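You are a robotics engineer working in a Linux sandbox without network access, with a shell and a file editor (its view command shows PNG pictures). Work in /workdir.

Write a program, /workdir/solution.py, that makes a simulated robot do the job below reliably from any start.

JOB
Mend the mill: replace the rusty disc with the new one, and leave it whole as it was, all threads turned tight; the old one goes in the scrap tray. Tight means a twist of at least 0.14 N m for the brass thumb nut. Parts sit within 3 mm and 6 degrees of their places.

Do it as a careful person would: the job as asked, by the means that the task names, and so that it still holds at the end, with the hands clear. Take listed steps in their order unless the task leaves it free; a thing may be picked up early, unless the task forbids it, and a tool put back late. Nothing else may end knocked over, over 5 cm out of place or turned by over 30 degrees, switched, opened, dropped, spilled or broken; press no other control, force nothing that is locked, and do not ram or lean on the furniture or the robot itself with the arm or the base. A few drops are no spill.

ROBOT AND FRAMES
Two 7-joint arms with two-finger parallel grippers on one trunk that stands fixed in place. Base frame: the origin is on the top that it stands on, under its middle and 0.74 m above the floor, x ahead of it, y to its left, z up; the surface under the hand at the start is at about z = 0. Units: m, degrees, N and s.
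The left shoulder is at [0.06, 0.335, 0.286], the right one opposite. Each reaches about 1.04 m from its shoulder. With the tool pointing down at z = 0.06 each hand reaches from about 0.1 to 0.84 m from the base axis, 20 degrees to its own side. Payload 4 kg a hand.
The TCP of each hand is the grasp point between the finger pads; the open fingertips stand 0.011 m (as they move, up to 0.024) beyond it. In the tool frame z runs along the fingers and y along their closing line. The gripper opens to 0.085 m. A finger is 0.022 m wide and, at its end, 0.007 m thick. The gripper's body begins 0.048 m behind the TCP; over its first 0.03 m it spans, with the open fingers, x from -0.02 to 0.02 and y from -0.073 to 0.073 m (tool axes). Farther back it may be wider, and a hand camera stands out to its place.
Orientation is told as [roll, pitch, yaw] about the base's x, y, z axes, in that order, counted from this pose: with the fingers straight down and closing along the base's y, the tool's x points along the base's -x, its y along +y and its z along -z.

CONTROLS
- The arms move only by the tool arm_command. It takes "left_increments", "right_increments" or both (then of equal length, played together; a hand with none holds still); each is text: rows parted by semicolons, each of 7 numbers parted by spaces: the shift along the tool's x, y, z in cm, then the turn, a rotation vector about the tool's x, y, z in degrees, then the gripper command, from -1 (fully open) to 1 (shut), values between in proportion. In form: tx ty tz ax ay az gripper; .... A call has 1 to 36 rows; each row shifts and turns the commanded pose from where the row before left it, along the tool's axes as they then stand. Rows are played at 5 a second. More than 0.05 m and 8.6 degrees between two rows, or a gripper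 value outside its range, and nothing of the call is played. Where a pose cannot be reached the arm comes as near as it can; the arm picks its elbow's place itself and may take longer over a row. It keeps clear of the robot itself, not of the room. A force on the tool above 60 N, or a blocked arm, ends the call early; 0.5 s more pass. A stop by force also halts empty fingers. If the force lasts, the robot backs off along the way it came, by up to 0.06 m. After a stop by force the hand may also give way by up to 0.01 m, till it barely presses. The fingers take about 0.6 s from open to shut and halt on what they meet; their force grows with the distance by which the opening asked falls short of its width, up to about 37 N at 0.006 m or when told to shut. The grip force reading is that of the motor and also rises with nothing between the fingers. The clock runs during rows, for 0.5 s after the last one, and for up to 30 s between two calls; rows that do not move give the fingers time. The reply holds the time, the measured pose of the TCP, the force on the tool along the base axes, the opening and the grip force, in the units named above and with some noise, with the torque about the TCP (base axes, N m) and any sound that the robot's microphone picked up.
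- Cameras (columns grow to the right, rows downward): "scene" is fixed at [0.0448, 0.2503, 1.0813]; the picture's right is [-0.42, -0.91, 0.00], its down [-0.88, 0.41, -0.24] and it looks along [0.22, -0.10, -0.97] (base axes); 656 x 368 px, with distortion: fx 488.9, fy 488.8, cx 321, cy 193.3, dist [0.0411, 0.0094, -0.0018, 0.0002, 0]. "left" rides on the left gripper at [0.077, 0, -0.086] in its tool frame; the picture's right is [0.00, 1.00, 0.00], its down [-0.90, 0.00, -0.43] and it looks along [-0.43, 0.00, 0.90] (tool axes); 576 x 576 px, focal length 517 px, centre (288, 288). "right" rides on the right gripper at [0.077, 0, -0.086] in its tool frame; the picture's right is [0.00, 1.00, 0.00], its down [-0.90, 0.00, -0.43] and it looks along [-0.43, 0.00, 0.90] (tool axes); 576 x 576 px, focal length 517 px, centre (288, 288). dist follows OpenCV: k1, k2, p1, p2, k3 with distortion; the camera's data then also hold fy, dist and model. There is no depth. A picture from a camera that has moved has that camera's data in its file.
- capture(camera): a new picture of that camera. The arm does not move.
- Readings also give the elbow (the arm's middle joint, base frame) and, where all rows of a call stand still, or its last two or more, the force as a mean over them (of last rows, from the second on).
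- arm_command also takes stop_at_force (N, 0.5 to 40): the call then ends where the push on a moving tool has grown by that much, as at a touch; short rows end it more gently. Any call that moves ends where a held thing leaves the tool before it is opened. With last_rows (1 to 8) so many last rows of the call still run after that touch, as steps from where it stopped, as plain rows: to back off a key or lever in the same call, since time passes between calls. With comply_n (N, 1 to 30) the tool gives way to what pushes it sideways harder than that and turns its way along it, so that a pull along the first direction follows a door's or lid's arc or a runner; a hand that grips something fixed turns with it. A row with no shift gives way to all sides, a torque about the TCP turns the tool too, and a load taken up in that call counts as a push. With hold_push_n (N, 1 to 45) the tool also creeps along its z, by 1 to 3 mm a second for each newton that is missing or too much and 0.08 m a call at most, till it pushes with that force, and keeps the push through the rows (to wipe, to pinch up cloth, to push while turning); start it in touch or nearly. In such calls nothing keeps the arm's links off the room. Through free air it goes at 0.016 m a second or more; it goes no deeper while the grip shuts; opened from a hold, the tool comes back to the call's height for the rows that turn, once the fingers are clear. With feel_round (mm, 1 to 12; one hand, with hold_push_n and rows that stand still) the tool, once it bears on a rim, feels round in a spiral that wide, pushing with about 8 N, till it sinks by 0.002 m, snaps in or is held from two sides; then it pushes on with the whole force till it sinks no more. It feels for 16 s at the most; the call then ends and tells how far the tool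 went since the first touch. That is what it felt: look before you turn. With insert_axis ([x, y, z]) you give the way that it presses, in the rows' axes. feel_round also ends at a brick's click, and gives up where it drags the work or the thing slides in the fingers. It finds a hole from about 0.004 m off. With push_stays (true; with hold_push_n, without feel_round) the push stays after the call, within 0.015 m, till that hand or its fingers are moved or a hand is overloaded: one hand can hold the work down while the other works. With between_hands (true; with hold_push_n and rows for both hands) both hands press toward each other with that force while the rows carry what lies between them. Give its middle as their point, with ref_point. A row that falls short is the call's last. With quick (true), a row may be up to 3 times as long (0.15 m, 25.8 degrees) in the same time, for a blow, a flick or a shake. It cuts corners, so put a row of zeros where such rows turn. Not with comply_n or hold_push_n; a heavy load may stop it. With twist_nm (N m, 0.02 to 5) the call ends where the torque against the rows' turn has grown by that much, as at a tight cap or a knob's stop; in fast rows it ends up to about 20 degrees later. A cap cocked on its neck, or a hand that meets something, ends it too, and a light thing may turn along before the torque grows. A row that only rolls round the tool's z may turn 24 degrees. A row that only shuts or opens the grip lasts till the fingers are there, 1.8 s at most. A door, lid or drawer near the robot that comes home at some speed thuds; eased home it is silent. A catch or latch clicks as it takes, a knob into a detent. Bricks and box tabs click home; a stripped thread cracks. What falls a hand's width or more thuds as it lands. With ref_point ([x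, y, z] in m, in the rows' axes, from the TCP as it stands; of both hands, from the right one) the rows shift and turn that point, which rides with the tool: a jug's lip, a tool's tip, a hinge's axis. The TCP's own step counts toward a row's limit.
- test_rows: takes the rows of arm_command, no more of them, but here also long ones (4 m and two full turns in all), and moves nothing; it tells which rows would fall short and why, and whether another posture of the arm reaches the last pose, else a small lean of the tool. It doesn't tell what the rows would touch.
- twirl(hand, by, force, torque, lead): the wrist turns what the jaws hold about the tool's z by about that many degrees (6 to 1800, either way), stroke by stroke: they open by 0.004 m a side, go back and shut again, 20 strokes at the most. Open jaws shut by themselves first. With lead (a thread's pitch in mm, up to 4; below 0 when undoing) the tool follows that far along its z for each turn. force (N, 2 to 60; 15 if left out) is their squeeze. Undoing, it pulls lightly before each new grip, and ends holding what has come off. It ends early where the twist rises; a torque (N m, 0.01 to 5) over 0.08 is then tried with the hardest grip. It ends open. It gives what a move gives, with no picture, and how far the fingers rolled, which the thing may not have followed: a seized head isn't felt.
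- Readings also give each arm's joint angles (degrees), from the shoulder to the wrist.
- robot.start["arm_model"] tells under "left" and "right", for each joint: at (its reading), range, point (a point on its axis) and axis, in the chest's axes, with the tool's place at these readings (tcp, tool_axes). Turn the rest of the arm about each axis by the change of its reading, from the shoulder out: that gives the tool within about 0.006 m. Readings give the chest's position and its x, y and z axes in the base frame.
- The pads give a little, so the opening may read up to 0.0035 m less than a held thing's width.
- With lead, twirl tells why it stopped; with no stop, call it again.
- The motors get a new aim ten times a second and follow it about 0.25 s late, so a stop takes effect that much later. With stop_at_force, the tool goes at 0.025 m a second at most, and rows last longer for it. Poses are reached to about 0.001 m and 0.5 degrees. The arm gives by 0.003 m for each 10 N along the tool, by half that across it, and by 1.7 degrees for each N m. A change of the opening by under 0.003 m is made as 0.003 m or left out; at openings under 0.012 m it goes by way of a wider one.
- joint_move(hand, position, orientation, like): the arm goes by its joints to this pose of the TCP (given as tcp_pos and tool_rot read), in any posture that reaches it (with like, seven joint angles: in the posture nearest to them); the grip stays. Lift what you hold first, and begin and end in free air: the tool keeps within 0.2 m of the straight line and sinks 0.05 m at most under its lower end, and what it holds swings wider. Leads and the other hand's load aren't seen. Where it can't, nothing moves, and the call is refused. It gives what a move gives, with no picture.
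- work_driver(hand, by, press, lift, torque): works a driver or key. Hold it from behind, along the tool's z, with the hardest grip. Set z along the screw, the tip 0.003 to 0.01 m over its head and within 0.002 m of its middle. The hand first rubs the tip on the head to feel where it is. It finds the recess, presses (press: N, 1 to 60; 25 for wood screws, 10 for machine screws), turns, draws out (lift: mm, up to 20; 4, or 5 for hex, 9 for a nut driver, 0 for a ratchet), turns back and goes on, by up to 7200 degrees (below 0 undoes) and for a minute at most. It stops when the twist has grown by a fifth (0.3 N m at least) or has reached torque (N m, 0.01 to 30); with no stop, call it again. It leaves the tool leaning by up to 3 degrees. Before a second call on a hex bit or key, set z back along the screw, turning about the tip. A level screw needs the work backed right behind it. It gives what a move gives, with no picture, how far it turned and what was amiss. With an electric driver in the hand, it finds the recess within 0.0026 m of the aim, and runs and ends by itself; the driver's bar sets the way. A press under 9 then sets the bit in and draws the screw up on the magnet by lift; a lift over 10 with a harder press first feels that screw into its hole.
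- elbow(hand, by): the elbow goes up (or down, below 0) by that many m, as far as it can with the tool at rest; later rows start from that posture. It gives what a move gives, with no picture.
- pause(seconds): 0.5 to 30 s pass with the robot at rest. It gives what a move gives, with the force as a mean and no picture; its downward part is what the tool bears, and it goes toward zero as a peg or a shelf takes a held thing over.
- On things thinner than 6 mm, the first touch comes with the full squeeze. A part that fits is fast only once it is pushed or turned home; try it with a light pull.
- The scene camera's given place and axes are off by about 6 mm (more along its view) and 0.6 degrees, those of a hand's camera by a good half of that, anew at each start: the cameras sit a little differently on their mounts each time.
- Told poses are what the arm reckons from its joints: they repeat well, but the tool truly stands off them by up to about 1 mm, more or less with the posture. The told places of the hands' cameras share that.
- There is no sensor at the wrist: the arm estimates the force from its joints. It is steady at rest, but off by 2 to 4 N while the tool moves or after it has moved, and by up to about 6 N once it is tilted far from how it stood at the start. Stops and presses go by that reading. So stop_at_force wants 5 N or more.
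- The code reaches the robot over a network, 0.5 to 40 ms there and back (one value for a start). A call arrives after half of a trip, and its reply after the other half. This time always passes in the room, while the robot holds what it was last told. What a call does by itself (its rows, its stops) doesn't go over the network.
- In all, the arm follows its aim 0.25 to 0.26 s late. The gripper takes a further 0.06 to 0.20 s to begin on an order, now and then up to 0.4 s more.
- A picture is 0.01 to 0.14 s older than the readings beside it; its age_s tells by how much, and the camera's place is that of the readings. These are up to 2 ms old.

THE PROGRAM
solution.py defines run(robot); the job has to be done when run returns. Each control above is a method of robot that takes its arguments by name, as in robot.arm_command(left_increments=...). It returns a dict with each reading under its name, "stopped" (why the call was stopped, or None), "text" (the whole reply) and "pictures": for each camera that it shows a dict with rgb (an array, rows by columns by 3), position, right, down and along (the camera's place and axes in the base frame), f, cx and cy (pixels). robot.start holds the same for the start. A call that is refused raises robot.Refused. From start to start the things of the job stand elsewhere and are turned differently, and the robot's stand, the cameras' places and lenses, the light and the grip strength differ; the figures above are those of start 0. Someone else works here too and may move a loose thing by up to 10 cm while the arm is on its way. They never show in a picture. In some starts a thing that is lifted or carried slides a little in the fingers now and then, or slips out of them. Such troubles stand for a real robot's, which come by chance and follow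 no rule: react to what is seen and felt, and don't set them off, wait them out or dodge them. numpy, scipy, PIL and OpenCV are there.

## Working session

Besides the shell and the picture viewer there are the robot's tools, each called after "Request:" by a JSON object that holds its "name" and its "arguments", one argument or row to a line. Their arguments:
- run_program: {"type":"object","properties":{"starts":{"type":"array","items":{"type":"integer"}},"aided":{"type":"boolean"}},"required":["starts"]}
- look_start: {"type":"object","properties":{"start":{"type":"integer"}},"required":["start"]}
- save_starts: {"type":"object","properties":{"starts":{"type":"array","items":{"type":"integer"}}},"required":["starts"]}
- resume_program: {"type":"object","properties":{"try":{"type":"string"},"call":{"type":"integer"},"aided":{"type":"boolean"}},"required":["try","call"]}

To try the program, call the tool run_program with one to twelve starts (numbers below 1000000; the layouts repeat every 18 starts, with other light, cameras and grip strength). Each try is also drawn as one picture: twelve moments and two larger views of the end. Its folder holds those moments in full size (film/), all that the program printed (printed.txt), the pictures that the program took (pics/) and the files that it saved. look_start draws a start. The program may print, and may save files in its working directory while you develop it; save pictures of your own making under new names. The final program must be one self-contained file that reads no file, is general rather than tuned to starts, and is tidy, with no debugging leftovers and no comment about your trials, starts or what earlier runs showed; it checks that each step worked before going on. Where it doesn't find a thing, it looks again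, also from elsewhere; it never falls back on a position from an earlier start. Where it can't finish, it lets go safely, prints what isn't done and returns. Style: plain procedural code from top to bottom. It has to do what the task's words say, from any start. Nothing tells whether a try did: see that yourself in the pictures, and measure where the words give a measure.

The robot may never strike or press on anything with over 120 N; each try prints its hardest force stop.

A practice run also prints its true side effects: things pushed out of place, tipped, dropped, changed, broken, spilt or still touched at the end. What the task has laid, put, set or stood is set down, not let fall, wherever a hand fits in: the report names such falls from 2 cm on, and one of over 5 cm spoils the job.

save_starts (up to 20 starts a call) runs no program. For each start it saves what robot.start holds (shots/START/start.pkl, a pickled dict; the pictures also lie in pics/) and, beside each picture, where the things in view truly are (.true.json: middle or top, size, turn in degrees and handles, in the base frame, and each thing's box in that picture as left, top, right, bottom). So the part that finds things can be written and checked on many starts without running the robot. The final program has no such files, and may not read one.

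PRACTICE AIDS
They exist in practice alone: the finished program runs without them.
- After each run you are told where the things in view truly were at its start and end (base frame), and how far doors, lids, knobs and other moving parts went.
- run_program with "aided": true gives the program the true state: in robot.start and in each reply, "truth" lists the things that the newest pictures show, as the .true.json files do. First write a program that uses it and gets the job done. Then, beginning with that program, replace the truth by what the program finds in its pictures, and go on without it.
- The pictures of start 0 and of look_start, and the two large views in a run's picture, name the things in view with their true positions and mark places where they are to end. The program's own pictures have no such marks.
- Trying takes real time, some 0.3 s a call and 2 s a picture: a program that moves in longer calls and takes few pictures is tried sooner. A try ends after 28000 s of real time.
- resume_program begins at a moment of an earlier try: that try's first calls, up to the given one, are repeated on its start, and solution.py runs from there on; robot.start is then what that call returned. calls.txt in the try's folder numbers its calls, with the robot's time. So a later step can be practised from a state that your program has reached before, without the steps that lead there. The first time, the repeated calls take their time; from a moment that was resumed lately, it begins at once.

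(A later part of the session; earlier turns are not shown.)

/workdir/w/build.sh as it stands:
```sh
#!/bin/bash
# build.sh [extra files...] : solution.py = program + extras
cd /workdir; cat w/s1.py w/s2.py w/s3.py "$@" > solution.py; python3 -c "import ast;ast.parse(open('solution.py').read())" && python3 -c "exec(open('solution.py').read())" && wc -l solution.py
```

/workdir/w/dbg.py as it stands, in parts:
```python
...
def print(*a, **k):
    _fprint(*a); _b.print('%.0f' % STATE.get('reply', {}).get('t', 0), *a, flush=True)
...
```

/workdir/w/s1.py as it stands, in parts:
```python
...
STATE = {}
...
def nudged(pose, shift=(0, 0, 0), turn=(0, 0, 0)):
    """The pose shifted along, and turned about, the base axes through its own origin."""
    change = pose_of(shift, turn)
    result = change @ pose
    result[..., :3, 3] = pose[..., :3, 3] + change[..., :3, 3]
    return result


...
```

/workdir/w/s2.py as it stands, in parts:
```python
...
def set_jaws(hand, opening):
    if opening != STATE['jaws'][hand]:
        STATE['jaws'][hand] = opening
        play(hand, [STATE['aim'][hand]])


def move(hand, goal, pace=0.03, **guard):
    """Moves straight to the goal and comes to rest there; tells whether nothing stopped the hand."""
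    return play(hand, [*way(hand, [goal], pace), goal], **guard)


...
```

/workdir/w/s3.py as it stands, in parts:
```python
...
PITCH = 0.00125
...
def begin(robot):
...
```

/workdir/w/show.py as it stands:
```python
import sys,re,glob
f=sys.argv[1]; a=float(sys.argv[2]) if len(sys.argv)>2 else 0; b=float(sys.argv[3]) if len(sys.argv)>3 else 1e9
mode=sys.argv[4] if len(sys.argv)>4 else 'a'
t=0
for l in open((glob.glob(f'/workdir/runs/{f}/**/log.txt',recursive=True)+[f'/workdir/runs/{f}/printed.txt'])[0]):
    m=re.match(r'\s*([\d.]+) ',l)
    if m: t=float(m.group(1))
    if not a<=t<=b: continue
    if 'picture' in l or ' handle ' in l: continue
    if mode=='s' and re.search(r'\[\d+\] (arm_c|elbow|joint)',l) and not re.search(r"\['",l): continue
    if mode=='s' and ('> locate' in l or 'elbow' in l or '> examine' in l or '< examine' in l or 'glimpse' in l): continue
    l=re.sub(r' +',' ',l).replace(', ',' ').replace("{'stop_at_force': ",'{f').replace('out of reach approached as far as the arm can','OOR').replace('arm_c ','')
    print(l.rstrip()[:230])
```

```bash
cd /workdir && python3 w/show.py 030_start17 225 600 s | cut -c1-180 | grep -v "> pick_up\|< pick_up\|> plan_move\|> reach_for"
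```

```text
 230.8 - track [view mill 0.45] = True (287.8 155.0 0.0 y-128.4 t0.0) q 0.99 TRUE c(320 187 59) y-129.0 t0 z[0.0 0.118]
 230.8 - track [view nut 0.25] = True (288.6 155.5 112.6 y-128.4 t0.0) q 0.57 s0.80 TRUE c(288 155 122) y17.0 t0 z[0.113 0.131]
 242.8 - measure_load [view nut] = None (288.8 154.2 122.3 y115.2 t0.6) held(-0.5 0.4 28.9 y-31.7 t179.2) q 0.69 s0.51 TRUE c(289 155 132) y-100.0 t0 z[0.123 0.141]
 242.8 - track [view mill] = True (289.8 154.3 0.0 y-128.4 t0.0) q 0.97 TRUE c(320 188 59) y-128.0 t0 z[0.0 0.118]
 242.8 < unscrew = left 3.6s
 245.2 [106] l 10 {f10} [288.0 154.4 188.8] [0.1 -0.3 -96.5] F [1.5 -0.5 -1.5] w 0.0201 q [87 8 56 125 -9 49 -107] e [72 261 700] ['stopped in row 9 (left hand): the held thing lef
 245.2 > recover [nut the nut slipped out of the fingers]
Trying again: the nut slipped out of the fingers.
 now nut TRUE c(289 155 123) y-101.0 t0 z[0.114 0.132] mill (289.8 154.3 0.0 y-128.4 t0.0)
 265.4 - find [[view view view] mill [0.29 0.154 0. ] 0.15] = [(289.5 154.1 -0.5 y0.0 t0.0) 0.99] TRUE c(320 188 59) y-128.0 t0 z[0.0 0.118]
 280.7 - find [[view view view] nut [0.288 0.154 0.16 ] 0.15] = [(289.5 154.3 114.0 y-127.2 t0.0) 0.865] TRUE c(289 155 123) y-101.0 t0 z[0.114 0.132]
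 280.7 > unscrew []
 295.7 - track [view mill 0.45] = True (289.5 154.3 0.0 y-127.2 t0.0) q 0.99 TRUE c(320 188 59) y-128.0 t0 z[0.0 0.118]
 295.7 - track [view nut 0.25] = True (289.4 154.5 114.2 y-127.2 t0.0) q 0.79 TRUE c(289 155 123) y-101.0 t0 z[0.114 0.132]
 299.7 - track [view nut 0.25] = True (290.1 155.1 113.5 y-127.2 t0.0) q 0.62 s0.83 TRUE c(289 155 123) y-101.0 t0 z[0.114 0.132]
 300.9 - track [view mill 0.45] = True (289.5 154.5 0.0 y-127.2 t0.0) q 0.97 TRUE c(320 188 59) y-128.0 t0 z[0.0 0.118]
 300.9 - track [view nut 0.25] = True (290.3 155.0 113.3 y-127.2 t0.0) q 0.51 s0.82 TRUE c(289 155 123) y-101.0 t0 z[0.114 0.132]
 312.6 - measure_load [view nut] = None (289.5 147.0 120.1 y117.5 t3.2) held(-7.6 0.8 31.8 y-34.0 t176.8) q 0.02 s0.48 TRUE c(289 151 132) y36.0 t0 z[0.123 0.142]
 312.6 - track [view mill] = True (289.1 150.9 0.0 y-127.2 t0.0) q 0.92 TRUE c(244 155 59) y0.0 t0 z[0.0 0.118]
 312.6 < unscrew = left
 312.6 > set_down [table]
 318.9 - measure_load [view nut] = None (289.8 147.4 161.7 y117.5 t2.9) held(-7.0 0.7 31.3 y-34.0 t177.3) q 0.55 s0.34 TRUE c(289 151 173) y36.0 t0 z[0.164 0.183]
 325.8 - measure_load [view nut] = None (461.3 19.1 162.0 y0.3 t1.7) held(-5.7 0.9 31.1 y-33.9 t179.0) q 0.71 TRUE c(463 19 174) y-81.0 t3 z[0.164 0.184]
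 334.5 [142] l 5 {f6} [465.4 17.7 32.4] [-0.3 1.0 146.2] F [0.7 0.1 1.2] w 0.0289 q [37 45 0 93 1 39 -4] e [302 152 579] ['stopped in row 5 (left hand): the force on the tool chang
 339.3 - track [view nut] = True (462.5 18.9 0.0 y0.0 t0.0) q 0.30 s0.91 TRUE c(463 19 9) y-79.0 t0 z[0.0 0.018]
 339.3 > bring [crank rest]
 362.6 - find [[view view view] rest [0.365 0.444 0. ] 0.15] = [(369.6 444.9 0.0 y-89.4 t0.0) 0.775] TRUE c(370 445 30) y-90.0 t0 z[0.0 0.06]
 362.6 < plan_move = [left (-0.0 0.0 54.7 y180.0 t180.0) rest]
 379.3 - track [view mill 0.45] = True (289.0 150.6 0.0 y-127.2 t0.0) q 0.98 TRUE c(244 155 59) y0.0 t0 z[0.0 0.118]
 379.3 - track [view crank 0.25] = True (287.0 150.1 54.9 y2.5 t3.3) q 0.30 s0.79 TRUE c(302 151 98) y2.0 t3 z[0.051 0.144]
 383.8 - track [view crank 0.25] = True (287.1 150.6 54.3 y2.5 t3.4) q 0.85 TRUE c(302 151 98) y2.0 t3 z[0.051 0.144]
 405.8 - measure_load [view crank] = None (280.5 149.9 131.5 y4.0 t13.9) held(6.6 -0.4 54.6 y178.7 t169.4) q 0.24 s0.91 TRUE c(303 151 171) y3.0 t14 z[0.114 0.228]
PROVOKED crank>rest way (315.1 185.5 133.3 y36.3 t13.9)
 410.2 > recover [crank the crank slipped out of the fingers]
Trying again: the crank slipped out of the fingers.
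 now crank TRUE c(362 246 30) y41.0 t51 z[-0.058 0.118] mill (289.0 150.6 0.0 y-127.2 t0.0)
 429.5 - find [[view view view] mill [0.289 0.151 0. ] 0.15] = [(264.8 122.1 -0.5 y0.0 t0.0) 0.98] TRUE c(221 136 59) y-10.0 t0 z[0.0 0.118]
 444.6 - find [[view view view] crank [0.314 0.186 0.133] 0.15] = [(320.8 248.6 8.6 y40.8 t50.8) 0.663] TRUE c(362 246 30) y41.0 t51 z[-0.058 0.118] 3.6s
 462.3 - find [[view view view] crank [0.321 0.249 0.009] 0.15] = [(321.3 248.5 9.5 y41.0 t51.1) 0.577] TRUE c(362 246 30) y41.0 t51 z[-0.058 0.118] 3.7s
 462.3 < plan_move = [left (-0.0 -0.0 54.7 y-165.0 t180.0) rest]
 484.1 - track [view crank 0.25] = True (322.2 247.9 9.4 y40.8 t50.8) q 0.83 TRUE c(362 246 30) y41.0 t51 z[-0.058 0.118]
 488.1 - track [view crank 0.25] = True (321.9 248.1 9.5 y40.6 t50.7) q 0.78 TRUE c(362 246 30) y41.0 t51 z[-0.058 0.118]
 490.2 > set_down [rest]
 496.7 - measure_load [view crank] = None (321.6 248.0 126.0 y41.3 t51.1) held(-0.7 -0.5 55.7 y-165.4 t179.7) q 0.62 s0.81 TRUE c(362 245 147) y41.0 t51 z[0.06 0.235]
 505.5 - measure_load [view crank] = None (372.5 444.7 111.4 y-172.9 t2.8) held(1.6 0.7 55.7 y-172.2 t177.2) q 0.23 s0.83 TRUE c(358 443 155) y-173.0 t3 z[0.108 0.201]
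 505.5 - track [view rest 0.45] = True (369.1 444.9 0.0 y-89.4 t0.0) q 0.80 TRUE c(370 445 30) y-90.0 t0 z[0.0 0.06]
 513.4 [212] l 20 {f6} [370.0 445.7 69.6] [0.2 -2.7 -171.4] F [-0.1 -0.9 2.5] w 0.0255 q [-19 28 0 124 0 30 11] e [245 402 657] ['stopped in row 20 (left hand): the force on the to
 518.7 - track [view rest 0.45] = True (369.7 444.8 0.0 y-89.4 t0.0) q 0.64 s0.65 TRUE c(370 445 30) y-90.0 t0 z[0.0 0.06]
 518.7 - track [view crank] = True (371.2 444.8 15.0 y-178.9 t2.2) q 0.85 TRUE c(356 445 58) y-180.0 t3 z[0.011 0.104]
 518.7 > bring [old disc tray]
 518.7 > park [left [0.265 0.122 0. ]]
 556.5 - calibrate [[view view view view view view] arr(11200 4 4)] = True [ 0.06 -0.24 -1.88] [-0.09 -0.11 -0.06]
 556.5 - find [[view view view view view view] mill [0.265 0.122 0. ] 0.15] = [(265.1 121.9 0.0 y0.0 t0.0) 0.977] TRUE c(221 136 59) y-10.0 t0 z[0.0 0.118]
 575.4 - find [[view view view] tray [ 0.369 -0.224 0. ] 0.15] = [(360.8 -231.2 0.0 y89.7 t0.0) 0.695] TRUE c(360 -230 11) y-90.0 t0 z[0.0 0.022]
 575.4 < plan_move = [right (-0.0 0.0 49.7 y180.0 t180.0) tray]
 585.0 - track [view mill 0.45] = True (264.8 121.9 0.0 y-10.8 t0.0) q 0.94 TRUE c(221 136 59) y-10.0 t0 z[0.0 0.118]
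 595.2 - measure_load [view old disc] = None (265.4 121.7 130.5 y-115.8 t0.2) held(-0.1 0.4 49.4 y179.9 t179.6) q 0.77 TRUE c(265 122 155) y68.0 t0 z[0.13 0.18]
PROVOKED old disc>tray way (337.4 20.8 134.6 y-130.1 t0.2)
 598.5 > recover [old disc the old disc slipped out of the fingers]
Trying again: the old disc slipped out of the fingers.
 now old disc TRUE c(406 -84 23) y67.0 t133 z[-0.048 0.093] mill (264.8 121.9 0.0 y-10.8 t0.0)
```

```bash
cd /workdir && python3 w/show.py 030_start12 386 512 a | cut -c1-220 | grep -v "> locate\|examine" | tail -62
```

```text
 422.2 [183] joint l 1 [355.7 245.1 258.1] [0.2 0.1 -85.9] F [0.6 -1.2 0.0] w 0.0852 q [17 3 1 112 0 63 -110] e [84 328 706]
 422.2 - find [[view view view] crank [0.356 0.245 0.132] 0.15] = [(356.9 250.0 115.1 y-163.9 t89.2) 0.445] TRUE c(361 205 107) y-165.0 t90 z[0.029 0.185] 7.1s
 422.2 > pick_up [crank rest]
 422.2 > plan_move [crank rest]
 422.2 < plan_move = [left (-8.7 -5.0 49.7 y-150.0 t127.5) rest]
 422.2 > reach_for [left crank (-8.7 -5.0 49.7 y-150.0 t127.5)]
 431.3 [186] joint l 1 [373.5 206.3 235.0] [-8.3 16.4 -82.9] F [1.6 -0.9 0.2] w 0.0852 q [28 20 0 98 8 77 -130] e [190 265 680]
 433.0 [187] joint l 1 [386.3 156.6 212.3] [-4.1 36.8 -77.7] F [1.0 -0.3 -0.3] w 0.0852 q [41 36 0 84 17 92 -150] e [253 167 621]
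 434.2 [188] l 1 [386.2 156.7 212.3] [-4.1 36.8 -77.7] F [1.1 -0.4 -0.3] w 0.042 q [41 36 0 84 17 92 -150] e [253 167 621]
 435.9 [189] l 6 {f10} [385.7 157.0 189.8] [-4.1 36.8 -77.7] F [1.7 -2.1 -0.6] w 0.042 q [41 38 0 86 17 89 -151] e [259 160 615]
 435.9 - track [view crank 0.25] = True (356.6 249.9 116.3 y-164.8 t89.7) q 0.66 s0.68 TRUE c(361 205 107) y-165.0 t90 z[0.029 0.185]
 440.2 [191] l 17 {f10} [369.7 202.5 126.2] [-2.9 37.2 -76.9] F [-0.1 -3.7 0.5] w 0.042 q [40 40 1 98 19 74 -154] e [269 158 608]
 440.2 - track [view crank 0.25] = True (357.0 249.6 117.2 y-165.1 t89.9) q 0.74 TRUE c(361 205 107) y-165.0 t90 z[0.029 0.185]
 441.2 [193] l 2 {f10} [369.6 202.0 127.0] [-2.8 37.2 -76.9] F [1.4 -3.6 -0.2] w 0.042 q [40 39 1 98 19 74 -154] e [268 159 608]
 442.4 [194] l 1 [370.1 202.2 127.0] [-2.7 37.2 -76.8] F [2.5 -3.2 -1.0] w 0.0252 q [40 39 1 98 19 74 -154] e [269 159 609]
 442.4 < pick_up = rest
 442.4 > set_down [rest]
 446.3 [195] l 17 {f10} [369.3 201.8 204.1] [-2.8 37.1 -76.9] F [0.6 -2.0 -2.2] w 0.0252 q [39 32 0 94 18 85 -150] e [237 188 639]
 447.1 [196] joint l 1 [369.2 201.9 203.9] [-2.8 37.1 -76.9] F [0.6 -1.9 -2.3] w 0.0252 q [39 32 0 94 18 85 -150] e [238 188 640]
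 447.1 - measure_load [view crank] = None (356.2 249.3 194.0 y-165.2 t90.1) held(33.2 -0.1 37.6 y-136.0 t127.0) q 0.86 TRUE c(361 205 184) y-165.0 t90 z[0.106 0.262]
 450.5 [198] joint l 1 [397.1 280.6 204.2] [-38.6 16.5 -111.7] F [1.2 -2.6 -2.2] w 0.0252 q [20 39 0 85 13 95 -98] e [310 243 612]
 453.8 [199] joint l 1 [400.6 365.7 204.1] [-41.9 -23.7 -126.1] F [0.6 -2.2 -1.3] w 0.0252 q [1 44 0 77 8 103 -46] e [357 328 584]
 457.0 [200] joint l 1 [378.4 448.6 204.4] [0.3 -53.0 -165.2] F [-0.3 -4.3 2.3] w 0.0252 q [-18 49 0 72 2 110 3] e [363 435 558]
 457.0 - measure_load [view crank] = None (369.5 446.2 154.1 y164.7 t0.0) held(34.6 -0.1 37.7 y-135.8 t127.0) q 0.79 TRUE c(357 449 198) y165.0 t0 z[0.155 0.242]
 457.0 - track [view rest 0.45] = False (369.2 445.7 0.0 y89.9 t0.0) q 0.00 s0.00 TRUE c(370 445 30) y-90.0 t0 z[0.0 0.06]
 457.0 > recover [crank the rest is not where it was]
Trying again: the rest is not where it was.
 460.5 [202] joint l 1 [371.1 446.4 182.5] [21.8 -15.4 140.0] F [1.5 -0.8 -1.5] w 0.0252 q [-20 31 -1 95 2 80 55] e [260 410 646]
 464.0 [203] joint l 1 [368.8 446.0 159.4] [-0.1 -0.1 91.1] F [0.7 -0.7 1.9] w 0.0252 q [-22 14 -1 120 0 44 108] e [157 375 692]
 464.0 - measure_load [view crank] = None (369.6 412.4 121.5 y46.9 t52.8) held(33.7 -0.1 37.8 y-135.8 t127.1) q 0.84 TRUE c(376 453 140) y47.0 t53 z[0.052 0.228]
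 470.2 [205] joint l 1 [369.5 445.7 159.9] [0.0 0.1 -158.7] F [0.8 -1.1 0.3] w 0.0252 q [-18 14 2 120 -1 44 0] e [161 369 692]
 470.2 - measure_load [view crank] = None (400.9 457.9 122.0 y156.8 t53.1) held(33.6 0.1 38.0 y-135.6 t127.0) q 0.85 TRUE c(361 448 140) y157.0 t53 z[0.052 0.228]
 476.5 [207] joint l 1 [369.6 445.9 160.3] [0.3 0.1 -49.1] F [1.5 -1.5 -2.2] w 0.0252 q [-17 14 4 120 -1 44 -108] e [160 366 693]
 476.5 - measure_load [view crank] = None (347.3 471.6 122.3 y-93.2 t53.0) held(34.0 -0.3 38.1 y-135.7 t127.1) q 0.89 TRUE c(370 436 140) y-93.0 t53 z[0.052 0.228]
 476.5 - find [[view view view] rest [0.369 0.446 0. ] 0.15] = [(368.8 445.9 0.0 y-90.1 t0.0) 0.75] TRUE c(370 445 30) y-90.0 t0 z[0.0 0.06]
 476.5 > set_down [rest]
 477.8 [209] joint l 1 [369.2 445.8 159.8] [0.3 0.1 -49.1] F [0.7 -1.9 -2.6] w 0.0252 q [-17 14 4 120 -1 44 -108] e [160 366 693]
 477.8 - measure_load [view crank] = None (347.0 471.5 122.0 y-93.3 t53.0) held(33.9 -0.1 37.9 y-135.7 t127.1) q 0.87 TRUE c(370 435 140) y-93.0 t53 z[0.052 0.228]
 481.4 [211] joint l 1 [381.0 449.2 148.2] [-22.3 -14.5 -104.1] F [1.9 -3.0 -1.6] w 0.0252 q [-20 35 0 95 1 75 -54] e [285 417 630]
 484.9 [212] joint l 1 [378.5 448.8 137.2] [-0.2 -52.8 -164.3] F [0.9 -3.0 0.1] w 0.0252 q [-18 55 0 74 2 102 2] e [386 444 526]
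 484.9 - measure_load [view crank] = None (369.6 446.4 87.1 y165.0 t0.4) held(34.3 0.0 37.6 y-135.6 t126.9) q 0.82 TRUE c(357 449 131) y165.0 t1 z[0.088 0.175]
 484.9 - track [view rest 0.45] = True (370.6 445.4 0.0 y-89.4 t0.0) q 0.52 s0.60 TRUE c(370 445 30) y-90.0 t0 z[0.0 0.06]
 486.9 [214] l 6 {f10} [379.4 447.9 114.8] [0.6 -52.9 -164.3] F [0.6 -2.1 1.9] w 0.0252 q [-18 57 0 74 1 100 2] e [394 449 513]
 491.5 [215] l 20 {f6} [379.6 447.9 64.1] [0.6 -52.9 -164.3] F [2.5 -4.1 2.0] w 0.0252 q [-18 62 0 74 1 95 2] e [411 454 481] ['stopped in row 20 (left hand): the force on the tool changed by as much as was asked; the co
 492.4 [216] l 1 [379.6 447.9 64.0] [0.6 -52.9 -164.3] F [2.6 -4.1 1.5] w 0.0416 q [-18 62 0 74 1 95 2] e [411 454 481]
 496.6 [217] l 18 {f10} [441.1 465.8 111.7] [0.6 -52.9 -164.4] F [1.0 -3.6 1.8] w 0.0416 q [-18 65 0 55 1 111 2] e [422 455 461]
 496.6 - track [view rest 0.45] = False (370.6 445.4 0.0 y-89.4 t0.0) q 0.40 s0.00 TRUE c(370 445 30) y-90.0 t0 z[0.0 0.06]
 496.6 > recover [crank the rest is not where it was]
Trying again: the rest is not where it was.
 499.9 [219] l 13 {f10} [472.7 475.7 139.0] [0.6 -50.0 -164.4] F [1.7 -3.9 2.6] w 0.0416 q [-19 65 -1 46 2 117 2] e [421 460 458]
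 501.0 [220] l 1 [472.7 475.7 139.0] [0.6 -50.0 -164.4] F [1.6 -4.0 2.5] w 0.0848 q [-19 65 -1 46 2 117 2] e [421 460 458]
 501.9 [221] l 18 {f10} [473.0 475.8 144.7] [0.7 -49.5 -164.5] F [1.9 -4.8 -0.2] w 0.0848 q [-19 65 -1 46 2 117 2] e [418 459 462] ['left hand OOR: row 2 (row 2: joint 6 at its end (1 is at the should']
 501.9 > recover [crank the left hand was held up on its way]
Trying again: the left hand was held up on its way.
 503.1 [222] l 1 [473.1 475.8 144.7] [0.7 -49.5 -164.5] F [1.9 -4.8 -0.2] w 0.0424 q [-19 65 -1 46 2 117 2] e [418 459 462]
 506.2 [223] l 13 {f10} [491.3 482.2 165.3] [0.3 -44.8 -164.2] F [0.3 -3.3 -0.5] w 0.0428 q [-19 63 -1 44 2 117 2] e [413 457 477]
 507.9 [224] l 1 [491.2 482.2 165.2] [0.3 -44.8 -164.2] F [0.2 -3.2 -0.4] w 0.0852 q [-19 63 -1 44 2 117 2] e [413 457 477]
 508.8 [225] l 17 {f10} [491.8 482.2 171.4] [0.5 -44.3 -164.3] F [2.2 -1.4 -0.5] w 0.0852 q [-19 62 -1 44 2 117 2] e [410 456 481] ['left hand OOR: row 2 (row 2: joint 6 at its end (1 is at the should']
 508.8 > recover [crank the left hand was held up on its way]
Trying again: the left hand was held up on its way.
 510.4 [226] l 1 [491.9 482.3 171.5] [0.6 -43.7 -164.3] F [2.3 -3.5 1.1] w 0.0424 q [-19 61 -1 44 2 117 2] e [409 456 485]
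 511.6 [227] l 1 [491.9 482.3 171.4] [0.6 -43.7 -164.4] F [2.2 -3.5 1.1] w 0.0852 q [-19 61 -1 44 2 117 2] e [409 456 485]
```

```bash
cd /workdir && python3 w/show.py 030_start17 219 246 a | cut -c1-200; python3 w/show.py 030_start17 299 313 a | cut -c1-200; echo; for s in 12 15 16 17; do python3 w/show.py 029_start$s 285 345 a | grep -B7 -A1 "measure_load" | head -9 | cut -c1-190; echo; done
```

```text
 220.3 [94] l 32 [288.1 155.5 142.2] [-0.1 0.1 -96.6] F [0.9 0.2 0.2] w 0.0296 q [81 16 54 130 -20 42 -96] e [87 205 687]
 221.7 [95] l 11 {f6} [287.6 155.6 142.2] [-0.2 0.1 -96.7] F [0.4 0.1 0.3] w 0.0296 q [81 16 54 130 -20 42 -96] e [87 205 687] ['stopped in row 4 (left hand): the force on the tool changed by as much 
 222.6 [96] l 2 [287.6 155.6 142.1] [-0.1 0.0 -96.2] F [-0.7 1.7 1.0] w 0.0296 q [81 16 54 130 -20 41 -96] e [85 206 686]
 223.5 [97] l 1 [289.2 154.4 142.1] [0.4 -0.2 -96.2] F [0.4 0.7 0.8] w 0.0414 q [81 16 54 130 -20 41 -96] e [86 208 688]
 227.1 [98] l 15 [289.1 154.2 142.1] [-0.1 0.2 141.6] F [1.6 0.9 -0.7] w 0.0414 q [58 12 25 129 -8 39 10] e [114 251 696]
 230.8 [99] l 16 [289.1 154.1 141.7] [-0.2 -0.1 19.7] F [0.7 -0.8 0.4] w 0.0414 q [36 12 0 128 0 38 122] e [136 279 697]
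 230.8 - track [view mill 0.45] = True (287.8 155.0 0.0 y-128.4 t0.0) q 0.99 TRUE c(320 187 59) y-129.0 t0 z[0.0 0.118]
 230.8 - track [view nut 0.25] = True (288.6 155.5 112.6 y-128.4 t0.0) q 0.57 s0.80 TRUE c(288 155 122) y17.0 t0 z[0.113 0.131]
 232.0 [101] l 2 [289.0 154.1 141.6] [-0.2 -0.1 19.8] F [0.8 -0.8 0.3] w 0.0414 q [36 12 0 128 0 38 122] e [136 279 697]
 233.1 [102] l 1 [288.0 155.3 141.3] [0.0 -0.1 19.9] F [0.0 0.6 1.0] w 0.03 q [36 12 0 128 0 38 122] e [136 279 697]
 240.1 [103] l 32 [289.1 154.4 142.5] [0.2 -0.2 -96.5] F [1.9 -0.6 0.5] w 0.03 q [80 16 52 130 -20 41 -96] e [88 210 687]
 242.8 [104] l 11 {f6} [288.4 154.8 151.2] [0.1 -0.2 -96.5] F [0.9 0.0 -2.1] w 0.03 q [81 14 54 129 -17 43 -98] e [84 220 691]
 242.8 - measure_load [view nut] = None (288.8 154.2 122.3 y115.2 t0.6) held(-0.5 0.4 28.9 y-31.7 t179.2) q 0.69 s0.51 TRUE c(289 155 132) y-100.0 t0 z[0.123 0.141]
 242.8 - track [view mill] = True (289.8 154.3 0.0 y-128.4 t0.0) q 0.97 TRUE c(320 188 59) y-128.0 t0 z[0.0 0.118]
 242.8 < unscrew = left 3.6s
 242.8 < pick_up = table 3.6s
 242.8 > locate [table]
 245.2 [106] l 10 {f10} [288.0 154.4 188.8] [0.1 -0.3 -96.5] F [1.5 -0.5 -1.5] w 0.0201 q [87 8 56 125 -9 49 -107] e [72 261 700] ['stopped in row 9 (left hand): the held thing left the tool; the comm
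 245.2 > recover [nut the nut slipped out of the fingers]
Trying again: the nut slipped out of the fingers.
 299.7 [127] l 17 {f10} [289.5 154.7 143.3] [0.1 0.1 19.5] F [0.8 -0.4 1.8] w 0.0426 q [37 12 0 128 0 39 123] e [135 280 696]
 299.7 - track [view nut 0.25] = True (290.1 155.1 113.5 y-127.2 t0.0) q 0.62 s0.83 TRUE c(289 155 123) y-101.0 t0 z[0.114 0.132]
 300.9 [129] l 2 {f10} [289.6 154.6 142.4] [0.1 0.1 19.5] F [0.7 -0.5 1.6] w 0.0426 q [37 12 0 128 0 39 123] e [137 278 695]
 300.9 - track [view mill 0.45] = True (289.5 154.5 0.0 y-127.2 t0.0) q 0.97 TRUE c(320 188 59) y-128.0 t0 z[0.0 0.118]
 300.9 - track [view nut 0.25] = True (290.3 155.0 113.3 y-127.2 t0.0) q 0.51 s0.82 TRUE c(289 155 123) y-101.0 t0 z[0.114 0.132]
 302.1 [131] l 2 [289.7 154.5 142.5] [0.0 0.0 19.5] F [0.6 -0.5 1.7] w 0.0426 q [37 12 0 128 0 39 123] e [137 278 695]
 303.0 [132] l 1 [289.5 154.8 142.5] [0.1 0.1 19.5] F [0.4 0.7 1.7] w 0.03 q [37 12 0 128 0 39 123] e [137 278 695]
 309.9 [133] l 32 [289.5 154.4 143.0] [0.0 0.0 -96.5] F [0.6 0.3 -0.6] w 0.0293 q [80 16 53 129 -19 41 -97] e [87 210 688]
 312.6 [134] l 11 {f6} [289.5 154.6 151.9] [0.0 0.0 -96.5] F [0.7 -0.5 -1.9] w 0.0293 q [81 15 54 129 -17 43 -99] e [83 219 691]
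 312.6 - measure_load [view nut] = None (289.5 147.0 120.1 y117.5 t3.2) held(-7.6 0.8 31.8 y-34.0 t176.8) q 0.02 s0.48 TRUE c(289 151 132) y36.0 t0 z[0.123 0.142]
 312.6 - track [view mill] = True (289.1 150.9 0.0 y-127.2 t0.0) q 0.92 TRUE c(244 155 59) y0.0 t0 z[0.0 0.118]
 312.6 < unscrew = left
 312.6 < pick_up = table
 312.6 > locate [table]
 312.6 > set_down [table]

 300.3 [126] l 2 {f10} [307.2 167.5 141.8] [0.0 -0.2 24.4] F [0.4 -2.7 -0.6] w 0.0416 q [31 13 -2 127 1 39 121] e [146 283 695]
 300.3 - track [view mill 0.45] = True (306.4 167.3 0.0 y-64.6 t0.0) q 0.95 TRUE c(291 209 59) y-64.0 t0 z[0.0 0.118]
 300.3 - track [view nut 0.25] = True (306.4 167.3 114.4 y-64.6 t0.0) q 0.64 s0.66 TRUE c(306 167 123) y-51.0 t0 z[0.114 0.132]
 301.6 [128] l 2 [306.2 167.5 143.2] [0.0 -0.2 24.4] F [0.4 -4.0 1.3] w 0.0416 q [31 13 -2 127 1 39 121] e [144 284 696]
 302.7 [129] l 1 [306.3 167.5 143.2] [0.0 -0.2 24.4] F [0.8 -4.2 1.6] w 0.0288 q [31 13 -2 127 1 39 121] e [144 284 696]
 310.3 [130] l 35 [306.2 166.9 144.5] [0.1 0.0 -91.5] F [0.4 -0.1 -1.8] w 0.0296 q [75 16 52 128 -19 42 -98] e [99 208 686]
 312.8 [131] l 10 {f6} [306.1 167.3 153.1] [0.0 0.0 -91.6] F [0.6 -0.5 -0.3] w 0.0296 q [77 15 53 127 -18 44 -100] e [94 217 690]
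 312.8 - measure_load [view nut] = None (305.8 166.1 125.9 y179.4 t0.9) held(-1.2 -0.3 27.2 y-91.0 t179.1) q 0.68 s0.61 TRUE c(306 166 135) y126.0 t0 z[0.126 0.144]
 312.8 - track [view mill] = True (305.5 167.6 0.0 y-64.6 t0.0) q 0.95 TRUE c(265 187 59) y-20.0 t0 z[0.0 0.118]

 320.7 [133] l 2 {f10} [351.8 219.2 142.7] [-0.2 0.0 37.6] F [-0.9 -2.8 2.0] w 0.042 q [18 15 -2 124 0 40 121] e [165 300 692]
 320.7 - track [view mill 0.45] = True (351.0 218.8 0.0 y-103.1 t0.0) q 1.00 TRUE c(366 262 59) y-103.0 t0 z[0.0 0.118]
 320.7 - track [view nut 0.25] = True (351.7 219.3 113.6 y-103.1 t0.0) q 0.59 s0.71 TRUE c(351 219 123) y-56.0 t0 z[0.114 0.132]
 322.0 [135] l 2 [350.7 218.9 142.7] [-0.2 0.0 37.6] F [-0.9 -2.8 1.8] w 0.042 q [18 14 -2 124 0 40 121] e [164 300 691]
 322.9 [136] l 1 [350.5 219.0 142.8] [-0.1 0.0 37.1] F [-1.7 -2.6 1.8] w 0.0299 q [18 14 -2 124 0 40 121] e [164 300 691]
 330.6 [137] l 36 [350.9 219.0 144.1] [0.2 0.0 -78.9] F [-1.9 -2.7 2.4] w 0.0299 q [65 20 56 126 -24 44 -93] e [131 195 678]
 333.3 [138] l 11 {f6} [350.5 219.0 151.9] [0.2 -0.1 -79.0] F [-1.4 -3.8 0.4] w 0.0299 q [66 19 57 125 -22 45 -94] e [125 201 681]
 333.3 - measure_load [view nut] = None (350.9 216.7 124.0 y140.8 t1.9) held(-2.3 -0.1 28.0 y-39.8 t178.2) q 0.54 s0.57 TRUE c(351 218 134) y106.0 t0 z[0.125 0.143]
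 333.3 - track [view mill] = True (350.2 219.5 0.0 y-103.1 t0.0) q 0.89 TRUE c(338 263 59) y-69.0 t0 z[0.0 0.118]

 296.8 [126] l 2 {f10} [355.0 171.7 142.4] [-0.1 0.0 29.8] F [3.2 -0.4 0.4] w 0.042 q [26 17 -1 121 0 41 121] e [174 279 686]
 296.8 - track [view mill 0.45] = True (353.9 171.0 0.0 y-76.4 t0.0) q 0.95 TRUE c(348 216 59) y-77.0 t0 z[0.0 0.118]
 296.8 - track [view nut 0.25] = True (354.6 171.3 113.7 y-76.4 t0.0) q 0.62 s0.80 TRUE c(354 171 123) y-47.0 t0 z[0.114 0.132]
 298.0 [128] l 2 [354.0 171.2 142.3] [-0.2 -0.1 29.8] F [3.2 0.3 0.5] w 0.042 q [26 17 -1 121 0 41 121] e [174 279 686]
 299.1 [129] l 1 [354.0 171.2 142.4] [-0.1 -0.1 29.8] F [3.1 0.4 0.3] w 0.0292 q [26 17 -1 121 0 41 121] e [174 279 686]
 306.6 [130] l 35 [353.6 170.8 143.7] [0.1 -0.1 -86.2] F [3.4 0.4 0.4] w 0.03 q [72 24 59 122 -29 47 -89] e [122 159 666]
 309.1 [131] l 10 {f6} [353.7 170.8 152.8] [0.1 -0.1 -86.2] F [2.7 0.3 0.1] w 0.03 q [74 23 60 121 -27 49 -90] e [116 165 668]
 309.1 - measure_load [view nut] = None (354.3 163.3 121.6 y169.2 t3.6) held(-7.5 0.0 31.2 y-75.4 t176.5) q 0.13 s0.49 TRUE c(354 169 136) y126.0 t0 z[0.127 0.145]
 309.1 - track [view mill] = True (353.2 172.3 0.0 y-76.4 t0.0) q 0.97 TRUE c(325 208 59) y-45.0 t0 z[0.0 0.118]

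 323.9 [140] l 2 {f10} [285.9 151.2 142.8] [-0.1 -0.3 18.4] F [2.0 -0.4 1.8] w 0.0414 q [32 12 -6 128 2 38 120] e [139 286 696]
 323.9 - track [view mill 0.45] = True (286.2 151.4 0.0 y-126.4 t0.0) q 1.00 TRUE c(317 185 59) y-127.0 t0 z[0.0 0.118]
 323.9 - track [view nut 0.25] = True (287.1 151.8 113.1 y-126.4 t0.0) q 0.58 s0.80 TRUE c(286 152 123) y109.0 t0 z[0.114 0.132]
 325.1 [142] l 2 [285.9 151.2 142.8] [-0.1 -0.3 18.4] F [2.0 -0.4 1.7] w 0.0414 q [32 12 -6 128 2 38 120] e [139 286 696]
 326.1 [143] l 1 [285.7 151.6 141.6] [0.0 -0.2 18.4] F [1.1 1.5 1.1] w 0.03 q [32 12 -6 128 2 38 120] e [140 285 696]
 333.6 [144] l 35 [286.1 151.5 142.5] [0.1 -0.1 -97.5] F [1.6 -0.4 -0.4] w 0.0289 q [74 14 44 129 -15 40 -101] e [96 225 692]
 336.1 [145] l 10 {f6} [286.5 151.8 151.9] [0.1 -0.1 -97.5] F [1.6 -1.3 -1.5] w 0.0289 q [75 13 45 129 -13 42 -103] e [91 234 694]
 336.1 - measure_load [view nut] = None (286.2 149.7 125.2 y117.7 t2.0) held(-2.0 -0.1 26.7 y-35.2 t178.1) q 0.63 s0.44 TRUE c(287 152 136) y-54.0 t0 z[0.127 0.145]
 336.1 - track [view mill] = True (286.6 151.2 0.0 y-126.4 t0.0) q 0.92 TRUE c(277 196 59) y-73.0 t0 z[0.0 0.118]
```

```bash
cd /workdir && sed -n '130,135p' runs/030_start17/calls.txt; cat > w/j5.py <<'EOF'

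def run(robot):
    begin(robot); h='left'
    def tr(tag):
        r=robot.capture(camera='left'); y={t['name']:t for t in r['truth'] if 'yaw' in t}
        m,n=y['food mill bowl'],y['brass thumb nut']
        print(tag,'mill',m['yaw'],m['foot_top_z'],'nut',n['yaw'],n['foot_top_z'],'F',STATE['reply']['left_contact_force'],'z',STATE['reply']['left_tcp_pos'][2],'w',STATE['reply']['left_grip_width'],(STATE['reply']['stopped'] or '')[:30])
    tr('start'); set_jaws(h,0.02); tr('grip'); p=STATE['aim'][h]
    for a in (0,10,20,40,60,100):
        q=nudged(p,turn=[0,0,a])
        move(h,q); tr('turn %d'%a)
        ok=move(h,nudged(q,[0,0,0.009]),0.001,stop_at_force=6); tr('lift')
        if ok: break
        move(h,q)
EOF
w/build.sh w/j5.py
```

```text
130 300.9 s capture
131 302.1 s arm_command
132 303.0 s arm_command
133 309.9 s arm_command
134 312.6 s arm_command
135 312.7 s capture
1371 solution.py
```

Request:
{"name": "resume_program", "arguments": {
  "try": "030_start17",
  "call": 131,
  "aided": true
}}

```text
start 17: the program ran to its end; ended at 318 s after 22 calls; force stops 0; side effects: fm nut is still touched; picture: runs/031_start17/film.png
truly, at the start (base frame, m): food mill bowl middle [0.32, 0.188, 0.059], turned -129.0 degrees; new disc middle [0.214, -0.067, 0.025], turned -13.0 degrees; mill crank middle [0.28, 0.146, 0.098], turned -129.0 degrees; brass thumb nut middle [0.288, 0.156, 0.116], turned -129.0 degrees; rusty disc middle [0.288, 0.156, 0.075], turned -129.0 degrees; scrap tray top [0.36, -0.23, 0.004], turned -90.0 degrees; scrap tray middle [0.36, -0.23, 0.011], turned -90.0 degrees; leaflet middle [0.635, 0.251, 0.133], turned -80.0 degrees
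truly, at the end (base frame, m): food mill bowl middle [0.32, 0.187, 0.059], turned -126.0 degrees; new disc middle [0.214, -0.067, 0.025], turned -13.0 degrees; mill crank middle [0.282, 0.143, 0.098], turned -127.0 degrees; brass thumb nut middle [0.289, 0.154, 0.132], turned -77.0 degrees; rusty disc middle [0.289, 0.154, 0.075], turned -126.0 degrees; scrap tray top [0.36, -0.23, 0.004], turned -90.0 degrees; crank rest middle [0.37, 0.445, 0.03], turned -90.0 degrees; leaflet middle [0.635, 0.251, 0.133], turned -80.0 degrees; scrap tray middle [0.36, -0.23, 0.011], turned -90.0 degrees
start mill -128.0 [0.0, 0.118] nut -101.0 [0.114, 0.132] F [0.6, -0.5, 1.7] z 0.1423 w 0.0426 
grip mill -128.0 [0.0, 0.118] nut -101.0 [0.114, 0.132] F [0.2, 0.4, 1.8] z 0.1422 w 0.03 
turn 0 mill -128.0 [0.0, 0.118] nut -101.0 [0.114, 0.132] F [0.1, 0.6, 1.7] z 0.1422 w 0.03 
lift mill -128.0 [0.0, 0.118] nut -101.0 [0.114, 0.132] F [0.2, -0.2, 1.6] z 0.1422 w 0.03 stopped in row 3 (left hand): 
turn 10 mill -128.0 [0.0, 0.118] nut -99.0 [0.114, 0.132] F [-0.6, -0.8, 0.7] z 0.1422 w 0.0296 
lift mill -128.0 [0.0, 0.118] nut -99.0 [0.114, 0.132] F [-1.0, -0.9, 0.7] z 0.1422 w 0.0296 stopped in row 4 (left hand): 
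turn 20 mill -126.0 [0.0, 0.118] nut -97.0 [0.114, 0.132] F [0.7, 0.6, 0.1] z 0.1421 w 0.0293 
lift mill -126.0 [0.0, 0.118] nut -97.0 [0.114, 0.133] F [1.0, 0.3, 0.8] z 0.1424 w 0.0293 stopped in row 4 (left hand): 
turn 40 mill -126.0 [0.0, 0.118] nut -76.0 [0.114, 0.132] F [0.7, -0.8, 0.3] z 0.1422 w 0.0293 
lift mill -126.0 [0.0, 0.118] nut -77.0 [0.123, 0.141] F [1.0, -1.1, -1.6] z 0.1509 w 0.0293
```

```bash
cd /workdir && cat > w/j5.py <<'EOF'

def run(robot):
    begin(robot); h='left'
    def tr(tag):
        r=robot.capture(camera='left'); y={t['name']:t for t in r['truth'] if 'yaw' in t}
        m,n=y['food mill bowl'],y['brass thumb nut']
        print(tag,'mill',m['yaw'],m['foot_top_z'],'nut',n['yaw'],n['foot_top_z'],'F',STATE['reply']['left_contact_force'],'z',STATE['reply']['left_tcp_pos'][2],'w',STATE['reply']['left_grip_width'],(STATE['reply']['stopped'] or '')[:30])
    def go(a,dz=0): move(h,nudged(p,[0,0,dz+a*PITCH/360],[0,0,a]),0.001); tr('turn %d %.4f'%(a,dz))
    p=STATE['aim'][h]
    if MODE==1:
        set_jaws(h,0.02); tr('grip')
        go(0,0.002)
        for a in (10,20,30,45): go(a,0.002)
    else:
        move(h,nudged(p,turn=[0,0,90])); p=STATE['aim'][h]; set_jaws(h,0.02); tr('grip')
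        for a in (-45,-90,-45,0,15,30,60): go(a)
    ok=move(h,nudged(STATE['aim'][h],[0,0,0.009]),0.001,stop_at_force=6); tr('lift')
EOF
echo "MODE=1" > /tmp/mode.py; w/build.sh w/j5.py /tmp/mode.py
```

```text
1375 solution.py
```

Request:
{"name": "resume_program", "arguments": {
  "try": "030_start17",
  "call": 131,
  "aided": true
}}

```text
start 17: the program ran to its end; ended at 312 s after 14 calls; force stops 0; side effects: fm nut is still touched; picture: runs/032_start17/film.png
truly, at the start (base frame, m): food mill bowl middle [0.32, 0.188, 0.059], turned -129.0 degrees; new disc middle [0.214, -0.067, 0.025], turned -13.0 degrees; mill crank middle [0.28, 0.146, 0.098], turned -129.0 degrees; brass thumb nut middle [0.288, 0.156, 0.116], turned -129.0 degrees; rusty disc middle [0.288, 0.156, 0.075], turned -129.0 degrees; scrap tray top [0.36, -0.23, 0.004], turned -90.0 degrees; scrap tray middle [0.36, -0.23, 0.011], turned -90.0 degrees; leaflet middle [0.635, 0.251, 0.133], turned -80.0 degrees
truly, at the end (base frame, m): food mill bowl middle [0.32, 0.187, 0.059], turned -128.0 degrees; new disc middle [0.214, -0.067, 0.025], turned -13.0 degrees; mill crank middle [0.281, 0.144, 0.098], turned -128.0 degrees; brass thumb nut middle [0.289, 0.154, 0.134], turned -56.0 degrees; rusty disc middle [0.289, 0.155, 0.075], turned -128.0 degrees; scrap tray top [0.36, -0.23, 0.004], turned -90.0 degrees; crank rest middle [0.37, 0.445, 0.03], turned -90.0 degrees; leaflet middle [0.635, 0.251, 0.133], turned -80.0 degrees; scrap tray middle [0.36, -0.23, 0.011], turned -90.0 degrees
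grip mill -128.0 [0.0, 0.118] nut -101.0 [0.114, 0.132] F [0.4, 0.7, 1.7] z 0.1423 w 0.03 
turn 0 0.0020 mill -128.0 [0.0, 0.118] nut -101.0 [0.116, 0.134] F [0.9, 0.6, -0.3] z 0.1446 w 0.03 
turn 10 0.0020 mill -128.0 [0.0, 0.118] nut -91.0 [0.116, 0.134] F [1.7, -0.4, -0.9] z 0.1437 w 0.03 
turn 20 0.0020 mill -128.0 [0.0, 0.118] nut -81.0 [0.116, 0.134] F [1.9, -0.4, -1.3] z 0.1445 w 0.03 
turn 30 0.0020 mill -128.0 [0.0, 0.118] nut -71.0 [0.115, 0.134] F [1.8, -0.3, -0.7] z 0.1439 w 0.03 
turn 45 0.0020 mill -128.0 [0.0, 0.118] nut -56.0 [0.116, 0.134] F [0.8, -0.1, -0.6] z 0.1441 w 0.03 
lift mill -128.0 [0.0, 0.118] nut -56.0 [0.125, 0.143] F [1.0, -0.8, -1.7] z 0.1532 w 0.03
```

```bash
cd /workdir && echo "MODE=2" > /tmp/mode.py; w/build.sh w/j5.py /tmp/mode.py
```

```text
1375 solution.py
```

Request:
{"name": "resume_program", "arguments": {
  "try": "030_start17",
  "call": 131,
  "aided": true
}}

```text
start 17: the program ran to its end; ended at 321 s after 19 calls; force stops 0; side effects: fm nut is still touched; picture: runs/033_start17/film.png
truly, at the start (base frame, m): food mill bowl middle [0.32, 0.188, 0.059], turned -129.0 degrees; new disc middle [0.214, -0.067, 0.025], turned -13.0 degrees; mill crank middle [0.28, 0.146, 0.098], turned -129.0 degrees; brass thumb nut middle [0.288, 0.156, 0.116], turned -129.0 degrees; rusty disc middle [0.288, 0.156, 0.075], turned -129.0 degrees; scrap tray top [0.36, -0.23, 0.004], turned -90.0 degrees; scrap tray middle [0.36, -0.23, 0.011], turned -90.0 degrees; leaflet middle [0.635, 0.251, 0.133], turned -80.0 degrees
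truly, at the end (base frame, m): food mill bowl middle [0.32, 0.188, 0.059], turned -128.0 degrees; new disc middle [0.214, -0.067, 0.025], turned -13.0 degrees; mill crank middle [0.281, 0.144, 0.098], turned -128.0 degrees; brass thumb nut middle [0.289, 0.154, 0.132], turned -41.0 degrees; rusty disc middle [0.289, 0.155, 0.075], turned -128.0 degrees; scrap tray top [0.36, -0.23, 0.004], turned -90.0 degrees; crank rest middle [0.37, 0.445, 0.03], turned -90.0 degrees; leaflet middle [0.635, 0.251, 0.133], turned -80.0 degrees; scrap tray middle [0.36, -0.23, 0.011], turned -90.0 degrees
grip mill -128.0 [0.0, 0.118] nut -101.0 [0.114, 0.132] F [0.9, -0.1, 0.1] z 0.1423 w 0.03 
turn -45 0.0000 mill -128.0 [0.0, 0.118] nut -146.0 [0.114, 0.132] F [0.7, -0.7, 1.0] z 0.1421 w 0.03 
turn -90 0.0000 mill -128.0 [0.0, 0.118] nut 169.0 [0.114, 0.132] F [0.9, -0.1, -0.3] z 0.142 w 0.03 
turn -45 0.0000 mill -128.0 [0.0, 0.118] nut -146.0 [0.114, 0.132] F [0.4, -1.0, 0.0] z 0.1421 w 0.03 
turn 0 0.0000 mill -128.0 [0.0, 0.118] nut -101.0 [0.114, 0.132] F [0.4, -0.5, 0.4] z 0.1425 w 0.03 
turn 15 0.0000 mill -128.0 [0.0, 0.118] nut -86.0 [0.114, 0.132] F [0.8, -0.4, 0.3] z 0.1425 w 0.03 
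turn 30 0.0000 mill -128.0 [0.0, 0.118] nut -71.0 [0.114, 0.132] F [1.1, -1.3, 0.2] z 0.1425 w 0.03 
turn 60 0.0000 mill -128.0 [0.0, 0.118] nut -41.0 [0.114, 0.132] F [1.9, -0.4, 1.2] z 0.1425 w 0.03 
lift mill -128.0 [0.0, 0.118] nut -41.0 [0.123, 0.141] F [0.7, 0.4, -1.8] z 0.1516 w 0.03
```

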